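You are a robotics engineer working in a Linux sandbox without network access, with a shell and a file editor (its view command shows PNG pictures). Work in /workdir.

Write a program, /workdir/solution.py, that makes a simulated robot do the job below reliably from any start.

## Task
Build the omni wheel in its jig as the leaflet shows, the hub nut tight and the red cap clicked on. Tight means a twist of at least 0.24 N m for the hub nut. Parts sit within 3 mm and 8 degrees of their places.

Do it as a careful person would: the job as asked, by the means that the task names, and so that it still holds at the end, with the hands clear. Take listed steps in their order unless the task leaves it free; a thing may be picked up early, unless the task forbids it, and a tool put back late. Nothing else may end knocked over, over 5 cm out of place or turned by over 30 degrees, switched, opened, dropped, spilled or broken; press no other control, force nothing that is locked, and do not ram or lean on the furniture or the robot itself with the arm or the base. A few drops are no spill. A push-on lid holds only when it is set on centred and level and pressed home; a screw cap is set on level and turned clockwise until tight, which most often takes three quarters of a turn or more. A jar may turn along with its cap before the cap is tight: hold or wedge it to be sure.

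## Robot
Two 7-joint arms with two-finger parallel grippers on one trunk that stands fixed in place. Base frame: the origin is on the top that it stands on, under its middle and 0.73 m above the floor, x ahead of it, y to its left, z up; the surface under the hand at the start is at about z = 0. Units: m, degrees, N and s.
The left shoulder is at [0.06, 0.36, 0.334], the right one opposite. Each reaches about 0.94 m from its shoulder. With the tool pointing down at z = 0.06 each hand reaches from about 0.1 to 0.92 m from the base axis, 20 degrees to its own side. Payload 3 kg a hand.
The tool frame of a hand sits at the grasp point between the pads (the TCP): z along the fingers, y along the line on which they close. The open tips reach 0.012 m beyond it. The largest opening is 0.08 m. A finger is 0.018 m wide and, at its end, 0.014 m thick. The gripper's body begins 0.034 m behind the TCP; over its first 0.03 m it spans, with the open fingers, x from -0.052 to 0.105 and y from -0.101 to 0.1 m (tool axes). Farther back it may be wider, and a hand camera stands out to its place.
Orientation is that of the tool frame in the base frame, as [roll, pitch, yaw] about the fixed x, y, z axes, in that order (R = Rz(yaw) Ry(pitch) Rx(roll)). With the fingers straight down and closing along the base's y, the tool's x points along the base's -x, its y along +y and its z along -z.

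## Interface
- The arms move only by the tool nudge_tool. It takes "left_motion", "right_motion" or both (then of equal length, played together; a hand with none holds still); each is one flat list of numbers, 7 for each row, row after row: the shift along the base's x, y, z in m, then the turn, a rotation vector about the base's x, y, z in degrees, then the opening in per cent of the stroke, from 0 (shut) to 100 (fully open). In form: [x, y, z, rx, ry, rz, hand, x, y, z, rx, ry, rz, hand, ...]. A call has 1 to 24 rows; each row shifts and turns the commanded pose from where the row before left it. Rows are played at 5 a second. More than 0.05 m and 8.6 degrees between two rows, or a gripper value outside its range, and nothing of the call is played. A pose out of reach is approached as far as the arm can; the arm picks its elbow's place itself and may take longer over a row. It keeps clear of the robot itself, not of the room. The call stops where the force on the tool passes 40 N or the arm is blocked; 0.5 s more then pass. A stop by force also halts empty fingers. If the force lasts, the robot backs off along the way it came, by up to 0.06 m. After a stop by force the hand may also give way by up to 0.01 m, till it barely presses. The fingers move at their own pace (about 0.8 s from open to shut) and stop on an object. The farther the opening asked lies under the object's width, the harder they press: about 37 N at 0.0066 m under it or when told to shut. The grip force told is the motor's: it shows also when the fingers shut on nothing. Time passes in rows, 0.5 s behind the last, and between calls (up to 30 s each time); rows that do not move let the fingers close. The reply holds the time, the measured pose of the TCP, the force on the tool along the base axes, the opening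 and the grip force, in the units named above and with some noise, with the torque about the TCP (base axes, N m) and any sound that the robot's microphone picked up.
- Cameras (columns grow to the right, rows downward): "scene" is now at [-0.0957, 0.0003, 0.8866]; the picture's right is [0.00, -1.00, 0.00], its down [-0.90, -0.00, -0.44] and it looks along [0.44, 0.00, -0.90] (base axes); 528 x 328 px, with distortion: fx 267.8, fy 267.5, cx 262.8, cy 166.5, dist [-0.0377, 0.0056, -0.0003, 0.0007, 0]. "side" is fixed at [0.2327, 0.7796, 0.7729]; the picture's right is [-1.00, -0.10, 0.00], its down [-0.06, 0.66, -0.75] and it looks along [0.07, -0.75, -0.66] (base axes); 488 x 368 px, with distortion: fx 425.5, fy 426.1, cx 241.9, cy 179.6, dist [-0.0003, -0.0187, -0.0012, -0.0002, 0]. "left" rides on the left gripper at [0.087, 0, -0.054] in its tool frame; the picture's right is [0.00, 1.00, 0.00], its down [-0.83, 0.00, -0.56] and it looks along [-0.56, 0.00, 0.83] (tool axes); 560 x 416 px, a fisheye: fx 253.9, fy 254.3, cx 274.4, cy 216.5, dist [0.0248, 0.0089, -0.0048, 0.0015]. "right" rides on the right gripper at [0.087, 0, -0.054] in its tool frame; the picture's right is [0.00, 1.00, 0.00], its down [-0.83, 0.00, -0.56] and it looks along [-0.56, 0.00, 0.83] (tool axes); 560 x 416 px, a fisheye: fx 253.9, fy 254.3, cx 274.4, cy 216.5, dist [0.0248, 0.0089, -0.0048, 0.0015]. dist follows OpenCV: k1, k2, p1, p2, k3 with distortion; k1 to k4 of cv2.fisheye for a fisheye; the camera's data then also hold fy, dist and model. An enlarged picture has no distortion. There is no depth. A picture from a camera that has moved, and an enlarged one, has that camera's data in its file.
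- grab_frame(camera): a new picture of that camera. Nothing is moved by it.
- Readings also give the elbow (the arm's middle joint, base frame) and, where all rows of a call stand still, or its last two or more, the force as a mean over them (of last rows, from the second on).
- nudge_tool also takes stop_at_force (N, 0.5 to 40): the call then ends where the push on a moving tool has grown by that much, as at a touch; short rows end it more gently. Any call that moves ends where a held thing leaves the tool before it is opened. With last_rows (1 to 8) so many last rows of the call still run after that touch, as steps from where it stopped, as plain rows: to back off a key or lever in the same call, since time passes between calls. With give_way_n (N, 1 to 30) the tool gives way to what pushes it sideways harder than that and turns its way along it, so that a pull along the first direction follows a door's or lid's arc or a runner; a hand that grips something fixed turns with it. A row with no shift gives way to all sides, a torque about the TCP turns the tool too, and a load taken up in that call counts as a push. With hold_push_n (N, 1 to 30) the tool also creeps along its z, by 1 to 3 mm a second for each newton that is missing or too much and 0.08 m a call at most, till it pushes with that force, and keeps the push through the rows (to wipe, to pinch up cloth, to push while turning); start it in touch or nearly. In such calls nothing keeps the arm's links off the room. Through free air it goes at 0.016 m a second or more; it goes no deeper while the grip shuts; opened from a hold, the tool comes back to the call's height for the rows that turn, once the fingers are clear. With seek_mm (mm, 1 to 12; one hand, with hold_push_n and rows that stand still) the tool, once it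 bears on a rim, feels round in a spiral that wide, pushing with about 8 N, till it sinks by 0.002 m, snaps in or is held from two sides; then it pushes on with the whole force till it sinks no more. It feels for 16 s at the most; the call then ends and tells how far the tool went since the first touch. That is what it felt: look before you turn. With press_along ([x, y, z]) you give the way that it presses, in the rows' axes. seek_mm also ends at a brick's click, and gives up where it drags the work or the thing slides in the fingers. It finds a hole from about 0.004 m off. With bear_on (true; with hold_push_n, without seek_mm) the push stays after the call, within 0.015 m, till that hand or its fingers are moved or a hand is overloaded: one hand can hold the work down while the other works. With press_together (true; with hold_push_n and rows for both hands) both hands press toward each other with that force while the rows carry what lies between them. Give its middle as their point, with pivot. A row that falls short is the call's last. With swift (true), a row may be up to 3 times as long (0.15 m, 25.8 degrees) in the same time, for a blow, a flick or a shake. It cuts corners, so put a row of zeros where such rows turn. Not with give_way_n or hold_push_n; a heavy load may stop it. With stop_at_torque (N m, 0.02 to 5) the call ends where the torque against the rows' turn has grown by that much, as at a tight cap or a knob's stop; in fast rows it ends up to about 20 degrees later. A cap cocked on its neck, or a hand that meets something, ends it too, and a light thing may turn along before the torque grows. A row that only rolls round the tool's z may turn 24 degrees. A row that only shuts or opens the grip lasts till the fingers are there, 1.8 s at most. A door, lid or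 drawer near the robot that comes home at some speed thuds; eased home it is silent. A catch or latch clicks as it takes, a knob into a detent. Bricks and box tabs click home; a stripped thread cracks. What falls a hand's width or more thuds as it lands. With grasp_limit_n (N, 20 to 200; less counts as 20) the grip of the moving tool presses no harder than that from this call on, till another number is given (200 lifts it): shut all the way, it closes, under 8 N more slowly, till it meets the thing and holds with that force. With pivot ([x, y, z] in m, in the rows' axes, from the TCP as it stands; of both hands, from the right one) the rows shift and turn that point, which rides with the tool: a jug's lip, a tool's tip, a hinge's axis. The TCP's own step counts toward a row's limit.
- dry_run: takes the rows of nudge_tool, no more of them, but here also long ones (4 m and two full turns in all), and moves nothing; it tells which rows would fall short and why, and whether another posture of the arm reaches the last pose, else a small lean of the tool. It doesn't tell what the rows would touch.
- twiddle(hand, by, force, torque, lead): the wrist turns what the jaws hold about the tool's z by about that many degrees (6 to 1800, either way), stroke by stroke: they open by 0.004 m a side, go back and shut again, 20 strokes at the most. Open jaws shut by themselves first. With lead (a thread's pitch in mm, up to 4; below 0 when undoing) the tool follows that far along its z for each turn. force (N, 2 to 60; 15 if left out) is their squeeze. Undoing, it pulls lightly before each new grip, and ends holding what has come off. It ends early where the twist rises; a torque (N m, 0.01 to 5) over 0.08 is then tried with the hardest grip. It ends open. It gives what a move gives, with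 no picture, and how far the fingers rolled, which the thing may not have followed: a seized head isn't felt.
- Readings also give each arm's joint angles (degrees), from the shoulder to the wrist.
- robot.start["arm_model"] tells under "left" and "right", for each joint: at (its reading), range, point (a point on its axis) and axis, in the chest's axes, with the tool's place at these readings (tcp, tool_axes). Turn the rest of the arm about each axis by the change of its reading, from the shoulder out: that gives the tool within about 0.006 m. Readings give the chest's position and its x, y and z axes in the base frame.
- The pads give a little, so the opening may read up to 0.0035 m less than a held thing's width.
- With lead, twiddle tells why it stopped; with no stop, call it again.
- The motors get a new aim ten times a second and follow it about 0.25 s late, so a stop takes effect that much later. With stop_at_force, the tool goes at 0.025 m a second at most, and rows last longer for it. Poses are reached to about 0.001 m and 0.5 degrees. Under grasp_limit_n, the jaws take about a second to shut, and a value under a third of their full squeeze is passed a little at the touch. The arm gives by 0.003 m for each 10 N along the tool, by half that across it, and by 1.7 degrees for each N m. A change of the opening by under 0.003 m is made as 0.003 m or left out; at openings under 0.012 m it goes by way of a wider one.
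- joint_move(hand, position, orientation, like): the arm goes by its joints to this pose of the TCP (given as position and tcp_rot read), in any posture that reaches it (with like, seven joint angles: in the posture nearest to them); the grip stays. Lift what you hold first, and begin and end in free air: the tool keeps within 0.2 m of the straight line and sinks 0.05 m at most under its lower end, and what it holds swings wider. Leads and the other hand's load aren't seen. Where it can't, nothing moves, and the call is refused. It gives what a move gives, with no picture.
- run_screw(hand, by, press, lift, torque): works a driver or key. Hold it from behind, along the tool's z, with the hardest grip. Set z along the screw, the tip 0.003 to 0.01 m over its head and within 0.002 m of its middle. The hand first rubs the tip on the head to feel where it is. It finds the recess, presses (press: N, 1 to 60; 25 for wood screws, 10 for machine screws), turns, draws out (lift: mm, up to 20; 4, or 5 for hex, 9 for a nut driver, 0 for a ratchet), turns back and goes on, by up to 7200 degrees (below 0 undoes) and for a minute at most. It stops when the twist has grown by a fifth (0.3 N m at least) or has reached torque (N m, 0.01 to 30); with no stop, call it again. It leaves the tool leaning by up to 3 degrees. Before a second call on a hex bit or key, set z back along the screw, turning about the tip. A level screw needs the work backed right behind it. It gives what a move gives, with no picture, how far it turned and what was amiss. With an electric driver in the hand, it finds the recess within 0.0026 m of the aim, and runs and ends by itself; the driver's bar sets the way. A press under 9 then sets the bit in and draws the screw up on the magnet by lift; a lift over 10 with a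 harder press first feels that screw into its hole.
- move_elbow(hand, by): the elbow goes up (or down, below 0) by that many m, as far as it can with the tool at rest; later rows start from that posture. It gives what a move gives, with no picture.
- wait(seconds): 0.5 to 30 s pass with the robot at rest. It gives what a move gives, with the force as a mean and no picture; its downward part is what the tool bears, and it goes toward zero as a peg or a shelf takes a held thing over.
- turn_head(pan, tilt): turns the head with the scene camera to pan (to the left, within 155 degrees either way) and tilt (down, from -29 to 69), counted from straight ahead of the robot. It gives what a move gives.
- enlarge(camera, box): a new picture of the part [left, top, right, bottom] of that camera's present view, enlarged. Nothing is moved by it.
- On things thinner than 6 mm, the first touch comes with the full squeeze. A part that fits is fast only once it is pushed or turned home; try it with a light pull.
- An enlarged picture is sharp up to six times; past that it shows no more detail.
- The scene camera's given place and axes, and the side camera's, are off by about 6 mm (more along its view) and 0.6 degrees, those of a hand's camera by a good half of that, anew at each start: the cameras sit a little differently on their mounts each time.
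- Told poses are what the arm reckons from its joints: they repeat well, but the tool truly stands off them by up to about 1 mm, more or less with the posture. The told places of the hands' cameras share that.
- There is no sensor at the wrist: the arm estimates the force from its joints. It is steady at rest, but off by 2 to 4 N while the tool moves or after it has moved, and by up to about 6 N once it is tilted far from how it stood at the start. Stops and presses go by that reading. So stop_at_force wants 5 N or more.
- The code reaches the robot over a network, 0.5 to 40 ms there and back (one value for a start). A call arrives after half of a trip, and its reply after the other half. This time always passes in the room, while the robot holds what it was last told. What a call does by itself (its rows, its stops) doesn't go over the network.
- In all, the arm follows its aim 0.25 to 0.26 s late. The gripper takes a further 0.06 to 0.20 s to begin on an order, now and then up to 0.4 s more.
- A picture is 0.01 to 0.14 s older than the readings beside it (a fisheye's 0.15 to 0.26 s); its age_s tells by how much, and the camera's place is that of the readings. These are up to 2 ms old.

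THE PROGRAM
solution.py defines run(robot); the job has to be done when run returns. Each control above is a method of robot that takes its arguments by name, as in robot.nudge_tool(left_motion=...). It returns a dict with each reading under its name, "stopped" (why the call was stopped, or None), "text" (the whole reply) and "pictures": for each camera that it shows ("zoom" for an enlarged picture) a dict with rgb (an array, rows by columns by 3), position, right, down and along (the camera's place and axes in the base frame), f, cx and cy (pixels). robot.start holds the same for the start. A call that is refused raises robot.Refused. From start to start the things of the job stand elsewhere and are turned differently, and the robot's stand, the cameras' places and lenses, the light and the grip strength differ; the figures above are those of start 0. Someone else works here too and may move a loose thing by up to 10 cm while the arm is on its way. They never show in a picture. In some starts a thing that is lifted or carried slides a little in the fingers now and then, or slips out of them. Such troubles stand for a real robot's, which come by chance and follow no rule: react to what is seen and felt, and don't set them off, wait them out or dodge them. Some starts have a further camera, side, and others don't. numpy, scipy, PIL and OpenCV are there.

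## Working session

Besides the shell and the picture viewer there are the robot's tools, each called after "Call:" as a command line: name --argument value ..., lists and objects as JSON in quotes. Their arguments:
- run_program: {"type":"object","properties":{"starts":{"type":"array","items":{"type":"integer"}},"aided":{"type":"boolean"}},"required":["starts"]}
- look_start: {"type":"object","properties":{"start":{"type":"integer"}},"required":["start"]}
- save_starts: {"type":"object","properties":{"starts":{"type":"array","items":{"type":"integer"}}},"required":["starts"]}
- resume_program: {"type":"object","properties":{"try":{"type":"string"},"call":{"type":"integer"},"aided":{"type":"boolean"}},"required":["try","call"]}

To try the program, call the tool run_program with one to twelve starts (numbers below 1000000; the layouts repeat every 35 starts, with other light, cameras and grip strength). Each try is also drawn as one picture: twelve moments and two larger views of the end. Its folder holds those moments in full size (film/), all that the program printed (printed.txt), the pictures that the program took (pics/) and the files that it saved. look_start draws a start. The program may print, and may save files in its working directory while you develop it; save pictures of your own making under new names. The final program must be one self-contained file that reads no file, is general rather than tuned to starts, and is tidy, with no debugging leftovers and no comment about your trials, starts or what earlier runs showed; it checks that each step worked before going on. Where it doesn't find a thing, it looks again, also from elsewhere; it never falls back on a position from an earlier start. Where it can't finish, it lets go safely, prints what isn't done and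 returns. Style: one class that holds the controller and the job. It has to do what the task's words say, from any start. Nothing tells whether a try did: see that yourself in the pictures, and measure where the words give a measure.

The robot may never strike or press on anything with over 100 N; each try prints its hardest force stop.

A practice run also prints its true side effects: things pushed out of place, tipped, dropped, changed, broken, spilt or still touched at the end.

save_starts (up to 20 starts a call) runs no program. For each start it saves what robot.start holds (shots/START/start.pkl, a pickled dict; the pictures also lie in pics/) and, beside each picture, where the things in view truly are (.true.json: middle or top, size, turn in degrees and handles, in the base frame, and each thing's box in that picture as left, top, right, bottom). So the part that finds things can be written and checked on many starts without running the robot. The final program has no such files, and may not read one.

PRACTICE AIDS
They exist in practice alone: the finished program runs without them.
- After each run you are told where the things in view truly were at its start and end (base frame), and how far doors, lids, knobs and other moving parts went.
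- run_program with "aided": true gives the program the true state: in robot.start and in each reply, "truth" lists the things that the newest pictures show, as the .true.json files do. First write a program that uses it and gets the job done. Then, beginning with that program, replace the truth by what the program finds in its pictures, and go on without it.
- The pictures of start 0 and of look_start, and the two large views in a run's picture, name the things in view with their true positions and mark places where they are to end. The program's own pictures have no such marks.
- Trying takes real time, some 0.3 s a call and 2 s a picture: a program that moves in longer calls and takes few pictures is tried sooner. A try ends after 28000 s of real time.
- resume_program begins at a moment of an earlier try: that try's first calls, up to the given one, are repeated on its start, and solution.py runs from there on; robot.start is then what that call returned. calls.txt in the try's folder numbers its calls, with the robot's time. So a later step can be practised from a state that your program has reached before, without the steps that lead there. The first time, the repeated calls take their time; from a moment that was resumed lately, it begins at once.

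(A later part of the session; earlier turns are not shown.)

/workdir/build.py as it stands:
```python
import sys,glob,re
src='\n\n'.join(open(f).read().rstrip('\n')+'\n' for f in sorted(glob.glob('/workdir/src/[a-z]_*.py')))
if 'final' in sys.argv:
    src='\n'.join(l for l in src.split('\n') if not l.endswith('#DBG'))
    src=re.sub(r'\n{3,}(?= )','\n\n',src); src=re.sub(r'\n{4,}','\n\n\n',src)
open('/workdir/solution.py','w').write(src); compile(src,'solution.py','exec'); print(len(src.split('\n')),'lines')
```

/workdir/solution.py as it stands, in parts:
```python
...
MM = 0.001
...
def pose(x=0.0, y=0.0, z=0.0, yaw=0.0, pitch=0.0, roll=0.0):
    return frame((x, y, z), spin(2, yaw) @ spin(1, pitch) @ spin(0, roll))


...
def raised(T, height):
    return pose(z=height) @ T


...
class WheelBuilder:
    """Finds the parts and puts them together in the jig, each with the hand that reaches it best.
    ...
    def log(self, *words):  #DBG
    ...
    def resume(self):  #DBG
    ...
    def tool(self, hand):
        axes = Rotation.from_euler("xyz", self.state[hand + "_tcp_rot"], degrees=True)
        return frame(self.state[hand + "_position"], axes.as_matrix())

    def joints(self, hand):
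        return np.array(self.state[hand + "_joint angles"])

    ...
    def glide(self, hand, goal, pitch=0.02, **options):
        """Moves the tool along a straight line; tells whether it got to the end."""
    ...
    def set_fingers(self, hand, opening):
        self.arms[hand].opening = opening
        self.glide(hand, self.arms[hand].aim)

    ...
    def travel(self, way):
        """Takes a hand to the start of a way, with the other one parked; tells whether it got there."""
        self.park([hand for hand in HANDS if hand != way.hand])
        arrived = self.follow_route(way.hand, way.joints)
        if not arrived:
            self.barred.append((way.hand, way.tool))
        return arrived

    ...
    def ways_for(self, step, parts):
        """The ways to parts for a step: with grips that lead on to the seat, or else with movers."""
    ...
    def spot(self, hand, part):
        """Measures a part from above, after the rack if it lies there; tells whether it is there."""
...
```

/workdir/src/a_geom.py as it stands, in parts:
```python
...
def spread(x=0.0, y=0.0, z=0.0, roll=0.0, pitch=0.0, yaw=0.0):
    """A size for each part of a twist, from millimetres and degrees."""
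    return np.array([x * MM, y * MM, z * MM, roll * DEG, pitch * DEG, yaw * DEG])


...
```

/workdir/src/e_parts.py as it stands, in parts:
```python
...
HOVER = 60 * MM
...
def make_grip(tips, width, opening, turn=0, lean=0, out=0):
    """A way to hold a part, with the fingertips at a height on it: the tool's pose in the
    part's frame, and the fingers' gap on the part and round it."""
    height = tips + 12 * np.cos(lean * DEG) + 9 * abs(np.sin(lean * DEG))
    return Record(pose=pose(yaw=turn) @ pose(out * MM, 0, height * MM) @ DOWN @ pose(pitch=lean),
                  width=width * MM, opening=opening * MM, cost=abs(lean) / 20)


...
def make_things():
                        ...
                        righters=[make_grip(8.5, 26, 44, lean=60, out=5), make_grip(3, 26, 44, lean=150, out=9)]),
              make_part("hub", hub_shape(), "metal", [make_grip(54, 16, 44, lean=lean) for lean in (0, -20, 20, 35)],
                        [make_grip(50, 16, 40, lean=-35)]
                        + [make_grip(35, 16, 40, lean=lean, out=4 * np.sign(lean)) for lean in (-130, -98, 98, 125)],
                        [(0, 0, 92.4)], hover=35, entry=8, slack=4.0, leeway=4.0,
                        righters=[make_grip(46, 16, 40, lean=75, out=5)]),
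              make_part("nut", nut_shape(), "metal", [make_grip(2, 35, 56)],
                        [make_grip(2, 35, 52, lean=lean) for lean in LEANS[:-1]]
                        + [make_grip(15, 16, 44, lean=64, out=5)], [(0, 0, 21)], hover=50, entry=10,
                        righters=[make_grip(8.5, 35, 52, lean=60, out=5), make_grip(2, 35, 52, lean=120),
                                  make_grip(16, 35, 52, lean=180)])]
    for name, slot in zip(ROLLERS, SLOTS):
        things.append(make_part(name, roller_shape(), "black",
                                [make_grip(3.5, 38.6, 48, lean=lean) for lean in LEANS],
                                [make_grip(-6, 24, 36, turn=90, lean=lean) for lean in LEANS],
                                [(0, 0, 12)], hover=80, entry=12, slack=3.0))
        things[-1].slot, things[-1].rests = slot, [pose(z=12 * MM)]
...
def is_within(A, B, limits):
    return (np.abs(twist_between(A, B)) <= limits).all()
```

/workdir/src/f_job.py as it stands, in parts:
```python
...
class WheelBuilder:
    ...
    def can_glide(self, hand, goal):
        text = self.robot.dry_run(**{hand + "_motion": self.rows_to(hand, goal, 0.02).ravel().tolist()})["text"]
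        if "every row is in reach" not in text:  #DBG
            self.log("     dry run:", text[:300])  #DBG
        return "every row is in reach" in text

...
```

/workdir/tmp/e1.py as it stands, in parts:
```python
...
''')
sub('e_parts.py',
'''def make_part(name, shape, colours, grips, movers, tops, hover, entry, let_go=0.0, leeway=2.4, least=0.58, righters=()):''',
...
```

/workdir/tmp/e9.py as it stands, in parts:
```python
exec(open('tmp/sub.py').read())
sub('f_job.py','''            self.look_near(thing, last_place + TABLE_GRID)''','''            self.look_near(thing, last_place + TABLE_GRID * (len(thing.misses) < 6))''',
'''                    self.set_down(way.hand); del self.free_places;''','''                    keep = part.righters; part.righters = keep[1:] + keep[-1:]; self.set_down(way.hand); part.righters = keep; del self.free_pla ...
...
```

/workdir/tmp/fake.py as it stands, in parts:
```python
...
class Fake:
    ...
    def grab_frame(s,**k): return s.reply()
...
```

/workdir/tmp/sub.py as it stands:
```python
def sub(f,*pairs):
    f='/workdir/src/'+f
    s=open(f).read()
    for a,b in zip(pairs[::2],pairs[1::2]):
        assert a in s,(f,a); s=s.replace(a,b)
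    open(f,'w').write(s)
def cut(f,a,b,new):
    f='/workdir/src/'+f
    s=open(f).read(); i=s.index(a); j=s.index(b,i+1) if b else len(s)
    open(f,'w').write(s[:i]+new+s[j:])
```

Call:
resume_program --try "runs/042_start321" --call 440

```text
start 321: the program ran to its end; ended at 577 s after 215 calls; force stops 0; side effects: none; picture: runs/043_start321/film.png
truly, at the start (base frame, m): wheel hub middle [0.112, -0.231, 0.046], turned -14.0 degrees; roller carrier middle [0.233, 0.09, 0.008], turned 83.0 degrees; wheel roller middle [0.297, -0.215, 0.02], turned -91.0 degrees; wheel roller middle [0.296, -0.267, 0.02], turned -91.0 degrees; wheel roller middle [0.295, -0.319, 0.02], turned -91.0 degrees; wheel roller middle [0.293, -0.371, 0.02], turned -91.0 degrees; carrier cover middle [0.387, 0.03, 0.01], turned -89.0 degrees; roller carrier middle [0.259, 0.241, 0.008], turned 87.0 degrees; wheel roller middle [0.373, -0.217, 0.02], turned -91.0 degrees; wheel roller middle [0.372, -0.269, 0.02], turned -91.0 degrees; wheel roller middle [0.371, -0.321, 0.02], turned -91.0 degrees; wheel roller middle [0.369, -0.373, 0.02], turned -91.0 degrees; carrier cover middle [0.457, 0.3, 0.01], turned 12.0 degrees; hub nut middle [0.186, -0.349, 0.011], turned -88.0 degrees; hub cap middle [0.438, -0.412, 0.007], turned -4.0 degrees; wheel leaflet middle [0.578, -0.111, 0.133], turned -90.0 degrees
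truly, at the end (base frame, m): roller carrier middle [0.33, -0.1, 0.026], turned 91.0 degrees; wheel roller middle [0.361, -0.13, 0.067], turned -45.0 degrees; wheel roller middle [0.331, -0.142, 0.031], turned -89.0 degrees; wheel roller middle [0.36, -0.071, 0.067], turned -135.0 degrees; wheel roller middle [0.3, -0.071, 0.067], turned -45.0 degrees; carrier cover middle [0.331, -0.1, 0.044], turned -89.0 degrees; roller carrier middle [0.33, -0.1, 0.062], turned 45.0 degrees; wheel roller middle [0.33, -0.058, 0.031], turned -89.0 degrees; wheel roller middle [0.289, -0.101, 0.031], turned -179.0 degrees; wheel roller middle [0.372, -0.1, 0.031], turned 1.0 degrees; wheel roller middle [0.301, -0.13, 0.067], turned -135.0 degrees; carrier cover middle [0.33, -0.101, 0.08], turned -45.0 degrees; hub nut middle [0.186, -0.349, 0.011], turned -88.0 degrees; hub cap middle [0.438, -0.412, 0.007], turned -4.0 degrees; roller holder middle [0.333, -0.294, 0.01], turned -91.0 degrees; wheel leaflet middle [0.578, -0.111, 0.133], turned -90.0 degrees
 +0/ -4   5/ -6/ +1
56 2 8  7/ -1/ +1  ok/ +6/-11  ok/+12/-11  ok/+13/-11  ok/+12/-11  ok/ +8/-10  ok/ +1/ +1
56 15 0  8/ -8/+12   7/ -2/ +4  ok/ +4/ +2  ok/ +5/ +2  ok/ +4/ +3   7/ +0/ +4   4/ -6/+12
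56 15 5  3/ -4/+11  ok/ +3/ +3  ok/ +9/ -1  ok/+10/ -0  ok/ +9/ -0  ok/ +5/ +3   5/ -2/ +9
60 2 0  9/ -8/ -4   8/ -2/ -6  ok/ +5/-11  ok/+12/-11  ok/ +7/-11  ok/ +0/ -5   5/ -6/ -4
60 2 8  7/ -1/ -4  ok/ +6/-13  ok/+13/-14  ok/+20/-12  ok/+15/-12  ok/ +8/-12  ok/ +1/ -4
60 15 0  8/ -8/ +9   7/ -2/ -1  ok/ +5/ -4  ok/+12/ -4  ok/ +7/ -4   8/ +0/ -1   4/ -6/ +8
60 15 5  3/ -4/ +8  ok/ +3/ -3  ok/+10/ -4  ok/+17/ -4  ok/+12/ -4  ok/ +5/ -3   5/ -2/ +5
64 2 0  9/ -8/ -9   8/ -2/ -9  ok/ +5/-11  ok/+13/-11  ok/ +7/-11  ok/ +0/ -9   5/ -6/ -9
64 2 8  6/ -1/ -9  ok/ +6/-13  ok/+13/-13  ok/+21/-12  ok/+15/-12  ok/ +8/-12  ok/ +1/ -9
64 15 0  8/ -8/ +4   7/ -2/ -5  ok/ +5/ -9  ok/+13/ -9  ok/ +7/ -9   8/ +0/ -4   4/ -6/ +4
64 15 5  3/ -4/ +4  ok/ +3/ -9  ok/+10/-10  ok/+18/-10  ok/+12/-10  ok/ +5/ -8   4/ -2/ +3
descend 14 56 0 0 [1.3, 0.6, -0.6]
   45 True [1.7, 1.5, 0.4] [1.7, 1.5, 0.4] [  1.1   8.3   1.3 165.7   2.   62.    0.4]
   30 True [0.9, 1.1, 0.4] [0.9, 1.1, 0.4] [  1.1  12.    1.3 165.    2.   59.    0.3]
   20 True [1.7, -0.3, -0.5] [1.7, -0.3, -0.3] [  1.1  14.6   1.2 164.4   1.9  57.    0.3]
   15 True [2.1, 0.8, -1.2] [2.1, 0.8, -1.2] [  1.1  15.8   1.2 164.1   1.9  56.2   0.3]
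   10 True [1.1, 1.1, -1.8] [1.1, 1.1, -1.7] [  1.1  17.1   1.2 163.7   1.9  55.2   0.3]
   6 True [1.7, 1.0, -1.2] [1.6, 1.0, -1.1] [  1.1  18.    1.2 163.5   1.9  54.6   0.3]
   3 True [0.7, 0.8, -1.4] [0.7, 0.8, -1.4] [  1.1  18.9   1.2 163.2   1.9  53.9   0.3]
   0 True [0.9, 1.0, -1.5] [0.9, 1.0, -1.4] [  1.1  19.5   1.2 163.    1.9  53.6   0.3]
descend 15 50 3 0 [1.6, -0.5, 0.4]
   45 True [0.4, 1.4, -0.1] [0.4, 1.3, -0.1] [  1.1   3.1   1.4 169.4   2.2  57.6   0.4]
   30 True [0.1, 0.4, -0.6] [0.1, 0.4, -0.7] [  1.1   7.3   1.4 168.7   2.2  54.1   0.3]
   20 True [0.8, 1.3, -0.1] [0.8, 1.3, 0.0] [  1.1  10.    1.4 168.1   2.1  52.    0.3]
   15 True [1.7, 1.1, -0.1] [1.6, 1.1, -0.1] [  1.1  11.4   1.4 167.7   2.1  50.9   0.3]
   10 True [2.4, 0.4, -1.1] [2.4, 0.4, -1.2] [  1.2  12.6   1.4 167.5   2.1  50.    0.3]
   6 True [2.3, 0.4, -0.5] [2.3, 0.4, -0.5] [  1.2  13.7   1.3 167.2   2.1  49.2   0.3]
   3 True [2.3, 0.5, -0.1] [2.1, 0.6, 0.1] [  1.2  14.6   1.3 167.    2.1  48.5   0.3]
   0 True [1.6, 0.3, -0.1] [1.6, 0.3, -0.1] [  1.2  15.3   1.3 166.8   2.1  48.    0.3]
```

```bash
cd /workdir && head -20 runs/043_start321/printed.txt; grep -n 'def glide' -A3 runs/036_start251/solution.py | head; grep -n 'stop_at_force' runs/036_start251/solution.py | head -4
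```

```text
True
nut [ 1.86115190e-01 -3.48960291e-01  1.75255315e-04]
40 2 0  6/-14/+17   9/-21/+12  15/-25/ +9  15/-25/ +9  15/-25/ +9   9/-22/+12   6/-17/+16
40 2 8  8/-10/+14   8/-15/ +6  14/-17/ +3  14/-17/ +3  14/-17/ +3   8/-16/ +7   5/-12/+15
40 15 0  5/-14/+26  10/-21/+20   6/-25/+18  20/-25/+18   6/-25/+18  10/-22/+21   4/-17/+27
40 15 5  6/-12/+23  10/-17/+18   6/-20/+16  20/-20/+16   6/-20/+16  10/-18/+18   6/-14/+24
45 2 0  9/-10/+13   7/-14/ +8  13/-16/ +5  11/-15/ +5  13/-16/ +5   7/-15/ +8   5/-11/+13
45 2 8  6/ -5/+11   9/ -7/ +2  15/ -8/ -2   3/ -7/ -2  11/ -8/ -2   8/ -8/ +3   4/ -6/+11
45 15 0  7/-10/+22   9/-14/+15   4/-16/+13  19/-15/+13   4/-16/+13   9/-15/+16   4/-11/+23
45 15 5  3/ -7/+19   8/-10/+12  15/-11/+10  15/-10/+10  15/-11/+10   8/-10/+13   4/ -8/+20
50 2 0  9/ -8/ +8   8/ -6/ +1  11/ -7/ -1  ok/ -6/ -1   7/ -7/ -1  14/ -7/ +2   5/ -6/ +8
50 2 8  7/ -1/ +8  ok/ +0/ -2  ok/ +1/ -5  ok/ +2/ -5  ok/ +1/ -5  ok/ +0/ -1  ok/ +1/ +6
50 15 0  7/ -8/+18   7/ -6/+11   9/ -7/ +8  ok/ -6/ +8   6/ -7/ +8  11/ -7/+12   4/ -6/+19
50 15 5  3/ -4/+15  ok/ -2/ +7  ok/ -2/ +4  ok/ -1/ +5  ok/ -2/ +5  ok/ -2/ +8   5/ -2/+16
56 2 0  9/ -8/ +1   8/ -2/ -5  ok/ +4/-10  ok/ +5/-10  ok/ +4/-10  ok/ +0/ -4   5/ -6/ +1
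56 2 8  7/ -1/ +1  ok/ +6/-11  ok/+12/-11  ok/+13/-11  ok/+12/-11  ok/ +8/-10  ok/ +1/ +1
56 15 0  8/ -8/+12   7/ -2/ +4  ok/ +4/ +2  ok/ +5/ +2  ok/ +4/ +3   7/ +0/ +4   4/ -6/+12
56 15 5  3/ -4/+11  ok/ +3/ +3  ok/ +9/ -1  ok/+10/ -0  ok/ +9/ -0  ok/ +5/ +3   5/ -2/ +9
60 2 0  9/ -8/ -4   8/ -2/ -6  ok/ +5/-11  ok/+12/-11  ok/ +7/-11  ok/ +0/ -5   5/ -6/ -4
60 2 8  7/ -1/ -4  ok/ +6/-13  ok/+13/-14  ok/+20/-12  ok/+15/-12  ok/ +8/-12  ok/ +1/ -4
915:    def glide(self, hand, goal, pitch=0.02, **options):
916-        """Moves the tool along a straight line; tells whether it got to the end."""
917-        arm, rows = self.arms[hand], self.rows_to(hand, goal, pitch)
918-        done = all(self.act("nudge_tool", **{hand + "_motion": rows[k:k + 24].ravel().tolist()}, **options)
972:                return not height or self.can_glide(hand, goal) and self.glide(hand, goal, stop_at_force=12)
1354:                self.glide(way.hand, shift @ self.arms[way.hand].aim, 4 * MM, stop_at_force=15)
1401:        if not (self.can_glide(hand, tool) and self.glide(hand, tool, stop_at_force=9)):
1410:                self.glide(hand, centred, stop_at_force=9)
```

```bash
cd /workdir && python3 - <<'E'
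exec(open('tmp/sub.py').read())
sub('e_parts.py','+ [make_grip(15, 16, 44, lean=64, out=5)], [(0, 0, 21)], hover=50, entry=10,','''+ [make_grip(15, 16, 44, lean=lean, out=4) for lean in (45, 52, 58, 64)],
                        [(0, 0, 21)], hover=50, entry=10,''')
E
python3 build.py && cat >> solution.py <<'E'


def run(robot):
    b = WheelBuilder(robot)
    b.resume()
    b.to_do = b.to_do[13:]
    nut = b.things["nut"]
    hand = "right"
    ways = sorted(b.ways_for(b.to_do[0], [nut]), key=lambda w: w.cost)
    for w in ways[:8]: b.log("way", w.hand, w.tool, w.joints, w.cost)
    b.travel(ways[0])
    b.set_fingers(hand, 44 * MM)
    b.spot(hand, nut)
    base = pose(*nut.pose[:2, 3])
    def cand(tips, lean, out, yaw):
        return base @ pose(yaw=yaw) @ make_grip(tips, 16, 44, lean=lean, out=out).pose
    for tips, lean, out, yaw in ((14, 56, 0, 0), (14, 56, 0, 15), (14, 56, 0, -15),(15, 52, 4, 0), (15, 52, 4, 15), (15, 52, 4, -15)):
        T = cand(tips, lean, out, yaw)
        for k in range(2):
            b.glide(hand, raised(T, HOVER))
            res = []
            for _ in range(3):
                ok = b.glide(hand, T, stop_at_force=9)
                res.append((ok, round((b.tool(hand)[2, 3] - T[2, 3]) / MM, 1), b.state["right_force"]))
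                if ok: break
            print(tips, lean, out, yaw, res)
            b.glide(hand, raised(T, HOVER))
E
```

```text
1864 lines
```

Call:
resume_program --try "runs/042_start321" --call 440

```text
start 321: the program ran to its end; ended at 605 s after 43 calls; force stops 0; side effects: none; picture: runs/044_start321/film.png
truly, at the start (base frame, m): wheel hub middle [0.112, -0.231, 0.046], turned -14.0 degrees; roller carrier middle [0.233, 0.09, 0.008], turned 83.0 degrees; wheel roller middle [0.297, -0.215, 0.02], turned -91.0 degrees; wheel roller middle [0.296, -0.267, 0.02], turned -91.0 degrees; wheel roller middle [0.295, -0.319, 0.02], turned -91.0 degrees; wheel roller middle [0.293, -0.371, 0.02], turned -91.0 degrees; carrier cover middle [0.387, 0.03, 0.01], turned -89.0 degrees; roller carrier middle [0.259, 0.241, 0.008], turned 87.0 degrees; wheel roller middle [0.373, -0.217, 0.02], turned -91.0 degrees; wheel roller middle [0.372, -0.269, 0.02], turned -91.0 degrees; wheel roller middle [0.371, -0.321, 0.02], turned -91.0 degrees; wheel roller middle [0.369, -0.373, 0.02], turned -91.0 degrees; carrier cover middle [0.457, 0.3, 0.01], turned 12.0 degrees; hub nut middle [0.186, -0.349, 0.011], turned -88.0 degrees; hub cap middle [0.438, -0.412, 0.007], turned -4.0 degrees; wheel leaflet middle [0.578, -0.111, 0.133], turned -90.0 degrees
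truly, at the end (base frame, m): wheel hub middle [0.33, -0.1, 0.054], turned 0.0 degrees; roller carrier middle [0.33, -0.1, 0.026], turned 91.0 degrees; wheel roller middle [0.361, -0.13, 0.067], turned -45.0 degrees; wheel roller middle [0.331, -0.142, 0.031], turned -89.0 degrees; wheel roller middle [0.36, -0.071, 0.067], turned -135.0 degrees; wheel roller middle [0.3, -0.071, 0.067], turned -45.0 degrees; carrier cover middle [0.331, -0.1, 0.044], turned -89.0 degrees; roller carrier middle [0.33, -0.1, 0.062], turned 45.0 degrees; wheel roller middle [0.289, -0.101, 0.031], turned -179.0 degrees; wheel roller middle [0.372, -0.1, 0.031], turned 1.0 degrees; wheel roller middle [0.301, -0.13, 0.067], turned -135.0 degrees; carrier cover middle [0.33, -0.101, 0.08], turned -45.0 degrees; hub nut middle [0.186, -0.349, 0.011], turned -88.0 degrees; hub cap middle [0.438, -0.412, 0.007], turned -4.0 degrees; roller holder middle [0.334, -0.294, 0.011], turned -91.0 degrees; wheel leaflet middle [0.578, -0.111, 0.133], turned -90.0 degrees
14 56 0 0 [(True, np.float64(0.1), [0.9, 0.7, 0.1])]
14 56 0 0 [(True, np.float64(0.4), [2.4, -1.3, 1.2])]
14 56 0 15 [(True, np.float64(0.3), [0.9, 0.7, -1.1])]
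14 56 0 15 [(True, np.float64(0.4), [0.3, 1.1, -1.0])]
14 56 0 -15 [(True, np.float64(0.1), [0.5, 1.5, 1.6])]
14 56 0 -15 [(True, np.float64(0.4), [1.6, 0.1, 1.6])]
15 52 4 0 [(True, np.float64(-0.2), [1.7, 0.0, -0.3])]
15 52 4 0 [(True, np.float64(-0.2), [0.5, 0.9, 1.0])]
15 52 4 15 [(True, np.float64(-0.3), [1.4, -0.2, -0.1])]
15 52 4 15 [(True, np.float64(-0.3), [3.1, -0.3, 0.4])]
15 52 4 -15 [(True, np.float64(-0.3), [1.9, 1.3, 0.9])]
15 52 4 -15 [(True, np.float64(-0.6), [1.2, 1.3, 0.6])]
```

```bash
cd /workdir && grep way runs/044_start321/log.txt | cut -c1-150; grep -n ' 531.9 ' runs/036_start251/calls.txt; ls runs/*/state_531.9.pkl; python3 - <<'E'
s=open('/workdir/solution.py').read()
s=s.replace("""                if ok: break
""","""                if ok: break
                b.log("stop", b.tool(hand), b.joints(hand), b.state["right_ft_torque"], b.state["text"]); robot.grab_frame(camera="scene"); robot.grab_frame(camera="right")
""").replace("""        for k in range(2):
            b.glide(hand, raised(T, HOVER))""","""        for k in range(2):
            b.set_fingers(hand, (34, 44)[k] * MM)
            b.glide(hand, raised(T, HOVER))""")
open('/workdir/solution.py','w').write(s)
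E
```

```text
 527.6 way right (188.8 -350.3 29.5 | 180.0 -52.0 -179.4) [2.4 0.8 0.1 168.7 1.7 62.5 0.4] 9.93
 527.6 way left (188.8 -350.3 29.5 | 180.0 -52.0 -179.4) [56.3 66.2 21.2 59.1 28.9 79.2 58] 10.65
 527.6 way right (188.3 -348.3 29.0 | -180.0 -58.0 -149.4) [18.6 5.4 -0 166 -11.1 66.4 -1.9] 10.89
 527.6 way left (188.8 -350.3 29.8 | 180.0 -45.0 -179.4) [54.9 63.1 24.6 64.5 21 72.8 61] 12.21
 527.6 way left (188.3 -348.3 29.0 | -180.0 -58.0 -149.4) [51 52.9 23.9 88.5 55.2 49.6 55] 12.27
 527.6 way right (187.6 -347.5 28.3 | -180.0 -64.0 -134.4) [27.7 9.9 -0 164 -17.1 69.8 -2] 12.91
 527.6 way left (184.8 -350.3 16.4 | -180.0 20.0 0.6) [52.9 57.7 32.1 77.3 -9.1 55.9 -101] 13.31
 527.6 way right (188.3 -346.8 22.3 | -180.0 -60.0 -134.4) [26.3 8 0.6 166 -17.8 65.7 -2] 13.39
433:433 531.9 s wait
runs/036_start251/state_531.9.pkl
```

Call:
resume_program --try "runs/036_start251" --call 433

```text
start 251: the program ran to its end; ended at 627 s after 67 calls; force stops 0; side effects: none; picture: runs/045_start251/film.png
truly, at the start (base frame, m): wheel hub middle [0.112, -0.231, 0.046], turned -14.0 degrees; roller carrier middle [0.233, 0.09, 0.008], turned 83.0 degrees; wheel roller middle [0.297, -0.215, 0.02], turned -91.0 degrees; wheel roller middle [0.296, -0.267, 0.02], turned -91.0 degrees; wheel roller middle [0.295, -0.319, 0.02], turned -91.0 degrees; wheel roller middle [0.293, -0.371, 0.02], turned -91.0 degrees; carrier cover middle [0.387, 0.03, 0.01], turned -89.0 degrees; roller carrier middle [0.259, 0.241, 0.008], turned 87.0 degrees; wheel roller middle [0.373, -0.217, 0.02], turned -91.0 degrees; wheel roller middle [0.372, -0.269, 0.02], turned -91.0 degrees; wheel roller middle [0.371, -0.321, 0.02], turned -91.0 degrees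; wheel roller middle [0.369, -0.373, 0.02], turned -91.0 degrees; carrier cover middle [0.457, 0.3, 0.01], turned 12.0 degrees; hub nut middle [0.186, -0.349, 0.011], turned -88.0 degrees; hub cap middle [0.438, -0.412, 0.007], turned -4.0 degrees; wheel leaflet middle [0.578, -0.111, 0.133], turned -90.0 degrees
truly, at the end (base frame, m): wheel hub middle [0.33, -0.1, 0.054], turned 0.0 degrees; roller carrier middle [0.33, -0.1, 0.026], turned 90.0 degrees; wheel roller middle [0.359, -0.131, 0.067], turned -45.0 degrees; wheel roller middle [0.33, -0.142, 0.031], turned -90.0 degrees; wheel roller middle [0.359, -0.071, 0.067], turned -135.0 degrees; wheel roller middle [0.3, -0.13, 0.067], turned -135.0 degrees; carrier cover middle [0.33, -0.1, 0.044], turned -90.0 degrees; roller carrier middle [0.33, -0.101, 0.062], turned 45.0 degrees; wheel roller middle [0.33, -0.059, 0.031], turned -90.0 degrees; wheel roller middle [0.288, -0.1, 0.031], turned 180.0 degrees; wheel roller middle [0.371, -0.1, 0.031], turned 0.0 degrees; wheel roller middle [0.3, -0.072, 0.067], turned -45.0 degrees; carrier cover middle [0.33, -0.101, 0.08], turned -45.0 degrees; hub nut middle [0.186, -0.349, 0.011], turned -88.0 degrees; hub cap middle [0.438, -0.412, 0.007], turned -4.0 degrees; roller holder middle [0.334, -0.294, 0.011], turned -92.0 degrees
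truly, parts that move: second left window handle turns from 0 (shut) to 90 (open) degrees: 0 at the start, 0 to 0 on the way, 0 at the end
14 56 0 0 [(False, np.float64(0.1), [0.0, -0.7, 4.3]), (True, np.float64(0.1), [0.0, -0.7, 4.4])]
14 56 0 0 [(True, np.float64(0.2), [0.7, -0.9, 4.0])]
14 56 0 15 [(False, np.float64(0.5), [1.8, -1.5, 3.8]), (True, np.float64(0.6), [1.7, -1.4, 3.7])]
14 56 0 15 [(False, np.float64(0.5), [1.1, -0.9, 3.5]), (True, np.float64(0.5), [1.0, -0.9, 3.6])]
14 56 0 -15 [(True, np.float64(0.4), [-0.1, -1.0, 2.3])]
14 56 0 -15 [(False, np.float64(0.4), [-0.3, -1.5, 4.4]), (True, np.float64(0.5), [-0.4, -1.3, 4.2])]
15 52 4 0 [(True, np.float64(-0.2), [-0.4, -1.2, 3.2])]
15 52 4 0 [(True, np.float64(0.6), [0.6, -1.0, 2.2])]
15 52 4 15 [(True, np.float64(-0.2), [0.6, 0.0, 4.0])]
15 52 4 15 [(True, np.float64(0.3), [0.4, -0.5, 3.4])]
15 52 4 -15 [(True, np.float64(0.1), [-1.2, -1.9, 2.2])]
15 52 4 -15 [(True, np.float64(0.0), [0.9, -0.4, 2.2])]
```

```bash
cd /workdir && cat src/a_geom.py; cat tmp/sub.py
```

```text
"""Builds the omni wheel of the leaflet in its jig.

Lengths are in metres and angles in degrees, except that shapes are drawn in millimetres.
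A pose is a 4 x 4 matrix; a twist is a shift and a rotation vector (in radians) in one array.
"""
import itertools
from contextlib import suppress
from types import SimpleNamespace as Record

import cv2
import numpy as np
from scipy.optimize import least_squares
from scipy.sparse.csgraph import dijkstra
from scipy.spatial.transform import Rotation

MM = 0.001
DEG = np.pi / 180


# ------------------------------------------------------------------ poses

def spin(axis, degrees):
    """Rotation matrices about the x (0), y (1) or z (2) axis."""
    angle = np.radians(np.asarray(degrees, float))
    i, j = (axis + 1) % 3, (axis + 2) % 3
    out = np.zeros(angle.shape + (3, 3))
    out[..., axis, axis] = 1
    out[..., i, i] = out[..., j, j] = np.cos(angle)
    out[..., j, i] = np.sin(angle)
    out[..., i, j] = -np.sin(angle)
    return out


def pose(x=0.0, y=0.0, z=0.0, yaw=0.0, pitch=0.0, roll=0.0):
    return frame((x, y, z), spin(2, yaw) @ spin(1, pitch) @ spin(0, roll))


def frame(origin, axes):
    out = np.eye(4)
    out[:3, :3], out[:3, 3] = axes, origin
    return out


def inverse(T):
    return frame(-T[:3, :3].T @ T[:3, 3], T[:3, :3].T)


def carry(T, points):
    return np.asarray(points) @ T[:3, :3].T + T[:3, 3]


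def twisted(T, twist):
    """The pose T after a twist in its own axes."""
    return T @ frame(twist[:3], Rotation.from_rotvec(twist[3:]).as_matrix())


def twist_between(A, B):
    step = inverse(A) @ B
    return np.r_[step[:3, 3], Rotation.from_matrix(step[:3, :3]).as_rotvec()]


def raised(T, height):
    return pose(z=height) @ T


def yaw_of(T):
    return np.degrees(np.arctan2(T[1, 0], T[0, 0]))


def is_upright(T):
    return T[2, 2] > 0.9


def is_level(T):
    """Whether a pose is upright or upside down."""
    return abs(T[2, 2]) > 0.9


def apart(A, B):
    """The distance between two poses as seen from above."""
    return np.hypot(*(A[:2, 3] - B[:2, 3]))


def spread(x=0.0, y=0.0, z=0.0, roll=0.0, pitch=0.0, yaw=0.0):
    """A size for each part of a twist, from millimetres and degrees."""
    return np.array([x * MM, y * MM, z * MM, roll * DEG, pitch * DEG, yaw * DEG])


def table_spread(place, across, up, tilt, turn):
    """A spread in the axes of a thing that stands or lies at a place, from sizes in the table's axes."""
    is_up = np.abs(place[2, :3]) > 0.7
    return spread(*np.where(is_up, up, across), *np.where(is_up, turn, tilt))


def unit(vectors):
    return vectors / (np.linalg.norm(vectors, axis=-1, keepdims=True) + 1e-12)


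def sub(f,*pairs):
    f='/workdir/src/'+f
    s=open(f).read()
    for a,b in zip(pairs[::2],pairs[1::2]):
        assert a in s,(f,a); s=s.replace(a,b)
    open(f,'w').write(s)
def cut(f,a,b,new):
    f='/workdir/src/'+f
    s=open(f).read(); i=s.index(a); j=s.index(b,i+1) if b else len(s)
    open(f,'w').write(s[:i]+new+s[j:])
```

```bash
cd /workdir && sed -n '/def grasp/,/def pick/p' src/f_job.py | cut -c1-180; python3 - <<'E'
exec(open('tmp/sub.py').read())
sub('f_job.py','''        if not (self.can_glide(hand, tool) and self.glide(hand, tool, stop_at_force=9)):
            self.barred.append((hand, tool))''','''        arrived = self.can_glide(hand, tool) and self.glide(hand, tool, stop_at_force=9)
        if not (arrived or is_within(tool, self.tool(hand), spread(*[1.5] * 6))):
            self.barred.append((hand, tool))''')
E
python3 build.py; ls tmp/drop.json; for r in runs/042_*; do echo $r $(grep -cE 'LOST|NOT SEATED|FAILED|dry run|refused|NO WAY|passed its limit' $r/log.txt) $(tail -1 $r/printed.txt); done
```

```text
    def grasp(self, way):
        """Shuts the fingers on a thing; returns its pose, or None if they are not on it."""
        hand, part, grip = way.hand, way.part, way.grip
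        self.log("pick", part.name, hand, way.tool, way.joints, way.cost)  #DBG
        if not self.travel(way):
            return None
        self.set_fingers(hand, grip.opening)
        if not self.spot(hand, part):
            return None
        place = nearest_likeness(part.shape, part.pose, way.tool @ inverse(grip.pose))
        tool = place @ grip.pose
        if not self.reach(hand, tool, HOVER, grip.opening, self.touching(part, place)):
            return None
        self.glide(hand, raised(tool, HOVER))
        if not (self.can_glide(hand, tool) and self.glide(hand, tool, stop_at_force=9)):
            self.barred.append((hand, tool))
            self.glide(hand, raised(tool, HOVER))
            return None
        seen = self.measure_at_rest(hand, part, place, 4, 4)
        if seen.score > 0.4:
            centred = seen.pose @ grip.pose
            centred[2, 3] = centred[2, 3] if part.astray else tool[2, 3]
            if not is_within(centred, self.tool(hand), spread(1, 0.7, 3, 4, 4, 1.5)):
                self.glide(hand, centred, stop_at_force=9)
            self.set_fingers(hand, 0)
            self.log("   gap", self.gap(hand) / MM, self.state[hand + "_gripper_force"])  #DBG
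            if -4.5 * MM < self.gap(hand) - grip.width < 2.5 * MM:
                return place
            self.set_fingers(hand, grip.opening)
        self.glide(hand, raised(tool, HOVER))
        return None

    def pick(self, way):
1865 lines
runs/042_start313 1 The wheel is built; the nut bore a twist of 0.38 N m.
runs/042_start314 0 The wheel is built; the nut bore a twist of 0.47 N m.
runs/042_start315 6 The wheel is built; the nut bore a twist of 0.47 N m.
runs/042_start316 10 The wheel is built; the nut bore a twist of 0.49 N m.
runs/042_start317 10 The wheel is built; the nut bore a twist of 0.51 N m.
runs/042_start318 6 The wheel is built; the nut bore a twist of 0.45 N m.
runs/042_start319 2 The wheel is built; the nut bore a twist of 0.49 N m.
runs/042_start320 1 The wheel is built; the nut bore a twist of 0.65 N m.
runs/042_start321 272 Not done: nut, cap.
runs/042_start322 0 The wheel is built; the nut bore a twist of 0.50 N m.
runs/042_start323 11 The wheel is built; the nut bore a twist of 0.47 N m.
runs/042_start324 0 The wheel is built; the nut bore a twist of 0.51 N m.ls: cannot access 'tmp/drop.json': No such file or directory
```

```bash
cd /workdir && for r in 313 315 316 317 318 319 320 323; do echo == $r; grep -E -B1 'LOST|NOT SEATED|FAILED|dry run|refused|NO WAY|passed its limit' runs/042_start$r/log.txt | cut -c1-170 | head -14; done
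```

```text
== 313
 301.7    see blue cover (330.0 0.4 39.0 | -0.2 -0.1 90.1) off [0.1 -0.4 5.3 -0.1 -0.1 -1.3] score 0.85 cover 0.90
 301.7 NOT SEATED
== 315
 145.5      SOUND heard: thud thud
 145.5 LOST blue carrier (258.6 50.5 160.4 | -179.8 0.0 -161.0)
--
 697.7 pick roller 5 left (218.8 -242.9 37.9 | -180.0 -32.1 -61.3) [97.2 32.9 -20.9 129.1 -0.9 -10.7 -158] 5.18
 701.5      dry run: left hand would fall short: row 4 (row 4: the arm would meet the robot's body; short by 0.012 m and 0.0 degrees; no clear posture reaches the last po
 701.5 pick roller 5 left (218.8 -242.9 37.3 | -180.0 -20.1 -61.3) [86.5 29.7 -10.9 124.2 -2.4 7.2 -161] 5.27
 703.3      dry run: left hand would fall short: row 4 (row 4: the arm would meet the robot's body; short by 0.015 m and 0.0 degrees; no clear posture reaches the last po
 703.3 pick roller 5 left (218.8 -242.9 37.3 | 180.0 20.1 118.7) [86.5 29.7 -10.9 124.2 -2.4 7.2 19] 5.25
 709.6      dry run: left hand would fall short: row 3 (row 3: the arm would meet the robot's body; short by 0.015 m and 0.0 degrees; no clear posture reaches the last po
 709.6 pick roller 5 left (218.9 -242.9 35.0 | 180.0 0.1 118.7) [75.2 32 -0 110.8 -0.1 37 14] 5.66
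 711.7      dry run: left hand would fall short: row 4, 5 (row 4: the arm would meet the robot's body; short by 0.003 m and 0.0 degrees; no clear posture reaches the last
 711.7 pick roller 5 left (218.9 -242.9 35.0 | -180.0 -0.1 -61.3) [75.2 32 -0 110.8 -0.1 37 -166] 5.86
 717.9      dry run: left hand would fall short: row 4, 5 (row 4: the arm would meet the robot's body; short by 0.004 m and 0.0 degrees; no clear posture reaches the last
== 316
 317.9      via right (259.6 213.7 220.0 | 179.1 -3.1 -62.8)
 320.6      refused right [47.4 20.5 25.7 109.7 -12.6 55.4 -38] [47.3 51.4 36.6 91.6 -37.5 49.8 -38] it found no way there; nothing moved
 320.6      via right (237.8 267.5 160.0 | 179.3 -3.0 -52.0)
 321.4      refused right [47 34.8 31.6 100.7 -24.2 53.5 -38.5] [47.3 51.4 36.6 91.6 -37.5 49.8 -38] it found no way there; nothing moved
 321.4      via right (237.8 267.5 147.4 | 179.3 -3.0 -52.0)
 322.2      refused right [47.3 36 31 100.8 -25 52.4 -38.1] [47.3 51.4 36.6 91.6 -37.5 49.8 -38] it found no way there; nothing moved
 322.2      via right (237.9 266.7 160.0 | 179.3 -2.9 -52.0)
 323.1      refused right [46.9 34.8 31.6 100.8 -24.2 53.4 -38.5] [47.3 51.4 36.6 91.6 -37.5 49.8 -38] it found no way there; nothing moved
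 323.1      via right (237.9 266.7 146.7 | 179.3 -2.9 -52.0)
 323.9      refused right [47.3 36 31 100.8 -25 52.2 -38.1] [47.3 51.4 36.6 91.6 -37.5 49.8 -38] it found no way there; nothing moved
 323.9      via right (236.4 267.4 159.9 | 179.3 -2.8 -52.0)
 324.7      refused right [47 34.8 31.6 100.7 -24.2 53.5 -38.4] [47.3 51.4 36.6 91.6 -37.5 49.8 -38] it found no way there; nothing moved
 324.7      via right (236.4 267.4 159.9 | 179.3 -2.8 -52.0) (237.9 267.5 147.0 | 179.4 -2.7 -52.0)
 326.2      refused right [47.3 36.1 31 100.6 -25 52.4 -38.1] [47.3 51.4 36.6 91.6 -37.5 49.8 -38] it found no way there; nothing moved
== 317
 315.9      via left (208.6 56.9 221.2 | 170.4 -27.0 110.8)
 320.2      refused left [47 -11.3 21.9 146.1 -6.7 71.4 -0.4] [85.9 23.7 8.7 130.7 -7.9 26.1 19] it found no way there; nothing moved
 320.2      via left (74.6 -131.7 160.0 | 177.6 -6.1 100.0) (10.5 -168.6 110.0 | -180.0 0.0 98.1)
 321.1      refused left [68.4 9.6 20.2 134 -6.9 43.4 13.8] [82.4 19 12.4 131.2 -7.9 30.5 19] it found no way there; nothing moved
 321.1      via left (131.9 -79.9 155.2 | 175.0 -12.7 102.5)
 322.0      refused left [64.3 6.2 17.5 138.3 -7.7 48.9 9.7] [85.9 23.7 8.7 130.7 -7.9 26.1 19] it found no way there; nothing moved
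 322.0      via left (131.9 -79.9 155.2 | 175.0 -12.7 102.5)
 322.8      refused left [64.3 6.2 17.4 138.2 -7.9 49 9.8] [85.9 23.7 8.7 130.7 -7.9 26.1 19] it found no way there; nothing moved
 322.8      via left (225.8 -89.2 236.5 | 174.1 1.5 122.6)
 324.1      refused left [58.4 -4.1 12.8 138.7 -7.4 45.6 19.1] [85.9 23.7 8.7 130.7 -7.9 26.1 19] it found no way there; nothing moved
 324.1      via left (131.6 -79.8 155.2 | 175.1 -12.5 102.6)
 325.3      refused left [63.2 6.2 18.7 138.2 -7.9 49.1 10.1] [85.9 23.7 8.7 130.7 -7.9 26.1 19] it found no way there; nothing moved
 325.3      via left (131.6 -79.8 155.2 | 175.1 -12.5 102.6) (73.7 -132.5 160.6 | 177.7 -5.9 100.1)
 326.9      refused left [66.5 10 22.1 133.6 -7.4 43.8 14.3] [85.9 23.7 8.7 130.7 -7.9 26.1 19] it found no way there; nothing moved
== 318
 430.6 pick roller 6 left (253.6 -333.6 37.4 | 179.9 20.0 86.9) [64.1 41.7 10.7 101.2 0.9 19 -23] 4.87
 433.8      dry run: left hand would fall short: row 7 (row 7: the arm would meet the robot's body; short by 0.014 m and 0.0 degrees; no clear posture reaches the last po
 433.8 pick roller 6 left (253.6 -333.6 38.0 | -179.9 -32.0 -93.1) [47.1 46 25.4 105.9 -27.7 3.4 -185] 5.09
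 439.7      dry run: left hand would fall short: row 4 (row 4: the arm would meet the robot's body; short by 0.007 m and 0.0 degrees; no clear posture reaches the last po
 439.7 pick roller 6 left (253.6 -333.6 37.4 | -179.9 -20.0 -93.1) [48.6 45.5 26.5 100.1 -26.3 21.3 -185] 5.31
 441.5      dry run: left hand would fall short: row 2 (row 2: the arm would meet the robot's body; short by 0.014 m and 0.0 degrees; no clear posture reaches the last po
 441.5 pick roller 6 left (253.6 -333.6 35.1 | -180.0 -0.0 -93.1) [58.3 49.2 20.7 83.2 -20.2 51.2 -188] 6.09
 444.6      dry run: left hand would fall short: row 6 (row 6: the arm would meet the robot's body; short by 0.02 m and 0.0 degrees; no clear posture reaches the last pos
 444.6 pick roller 6 left (253.6 -333.6 35.1 | 180.0 0.0 86.9) [58.3 49.2 20.7 83.2 -20.2 51.2 -8] 6.11
 450.9      dry run: left hand would fall short: row 6, 7 (row 6: the arm would meet the robot's body; short by 0.004 m and 0.0 degrees; no clear posture reaches the last
 450.9 pick roller 5 left (250.8 -385.5 35.1 | 180.0 0.0 86.9) [57.4 62.3 30.5 62.7 -30.6 62.3 -5] 6.93
 452.9      dry run: left hand would fall short: row 6 (row 6: the arm would meet the robot's body; short by 0.02 m and 0.0 degrees; no clear posture reaches the last pos
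== 319
  84.1    see hub (131.0 -245.3 0.3 | -0.2 0.0 75.2) off [2 0.8 0.3 -0.2 0 0.6] score 0.70 cover 1.00
  85.0      dry run: left hand would fall short: row 3, 4 (row 3: the arm would meet the robot's body; short by 0.01 m and 0.0 degrees; no clear posture reaches the last 
--
 503.3    see roller 6 (253.4 -407.4 18.9 | -0.3 0.1 76.1) off [-0.8 0.1 0 -0 -0 0] score 0.85 cover 0.86
 504.3      dry run: left hand would fall short: row 2, 3, 4 (row 2: the arm would meet the robot's body; short by 0.015 m and 0.0 degrees; no clear posture reaches the l
== 320
 302.6    see blue cover (331.4 -0.1 36.4 | 2.2 -2.4 -90.1) off [0.5 0.1 3 2.1 -2.4 -1.3] score 0.86 cover 0.87
 302.6 NOT SEATED
== 323
 338.1      via right (410.0 -152.4 120.5 | -178.9 -29.2 -119.5)
 341.4      refused right [59.9 13.2 -24.1 136.5 -9.2 58 -18.7] [84.3 23.6 7.2 130.6 -6.6 26.1 -17] it found no way there; nothing moved
 341.4      via right (284.0 51.5 110.0 | -178.2 -15.6 -92.2)
 342.8      refused right [67 15.3 -3.4 133.6 -10.4 45.2 -16.3] [84.3 23.6 7.2 130.6 -6.6 26.1 -17] it found no way there; nothing moved
 342.8      via right (40.2 170.8 110.0 | -180.0 -0.0 -66.2)
 342.8      refused right [67 15.3 -3.4 133.6 -10.4 45.2 -16.3] [81.3 18.9 10.3 131.2 -6.6 30.4 -17] it found no way there; nothing moved
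 342.8      via right (163.4 21.3 145.6 | 176.7 -18.0 -76.7)
 344.0      refused right [71.3 2.2 5.2 144.9 -7 50.5 -20.8] [84.3 23.6 7.2 130.6 -6.6 26.1 -17] it found no way there; nothing moved
 344.0      via right (275.6 51.3 249.1 | -164.5 -1.7 -85.1)
 346.5      refused right [73.5 -9.9 -8.1 144.8 -24 41 -12.1] [84.3 23.6 7.2 130.6 -6.6 26.1 -17] it found no way there; nothing moved
 346.5      via right (40.2 170.8 110.0 | -180.0 -0.0 -66.2)
 346.5      refused right [79.2 6.9 -0.6 137.5 -15.2 33.9 -14.5] [81.3 18.9 10.3 131.2 -6.6 30.4 -17] it found no way there; nothing moved
 346.5      via right (108.1 158.4 160.0 | -175.4 -0.9 -70.0)
 347.6      refused right [80.9 10.6 4.5 133.9 -9.5 34.8 -17] [84.3 23.6 7.2 130.6 -6.6 26.1 -17] it found no way there; nothing moved
```

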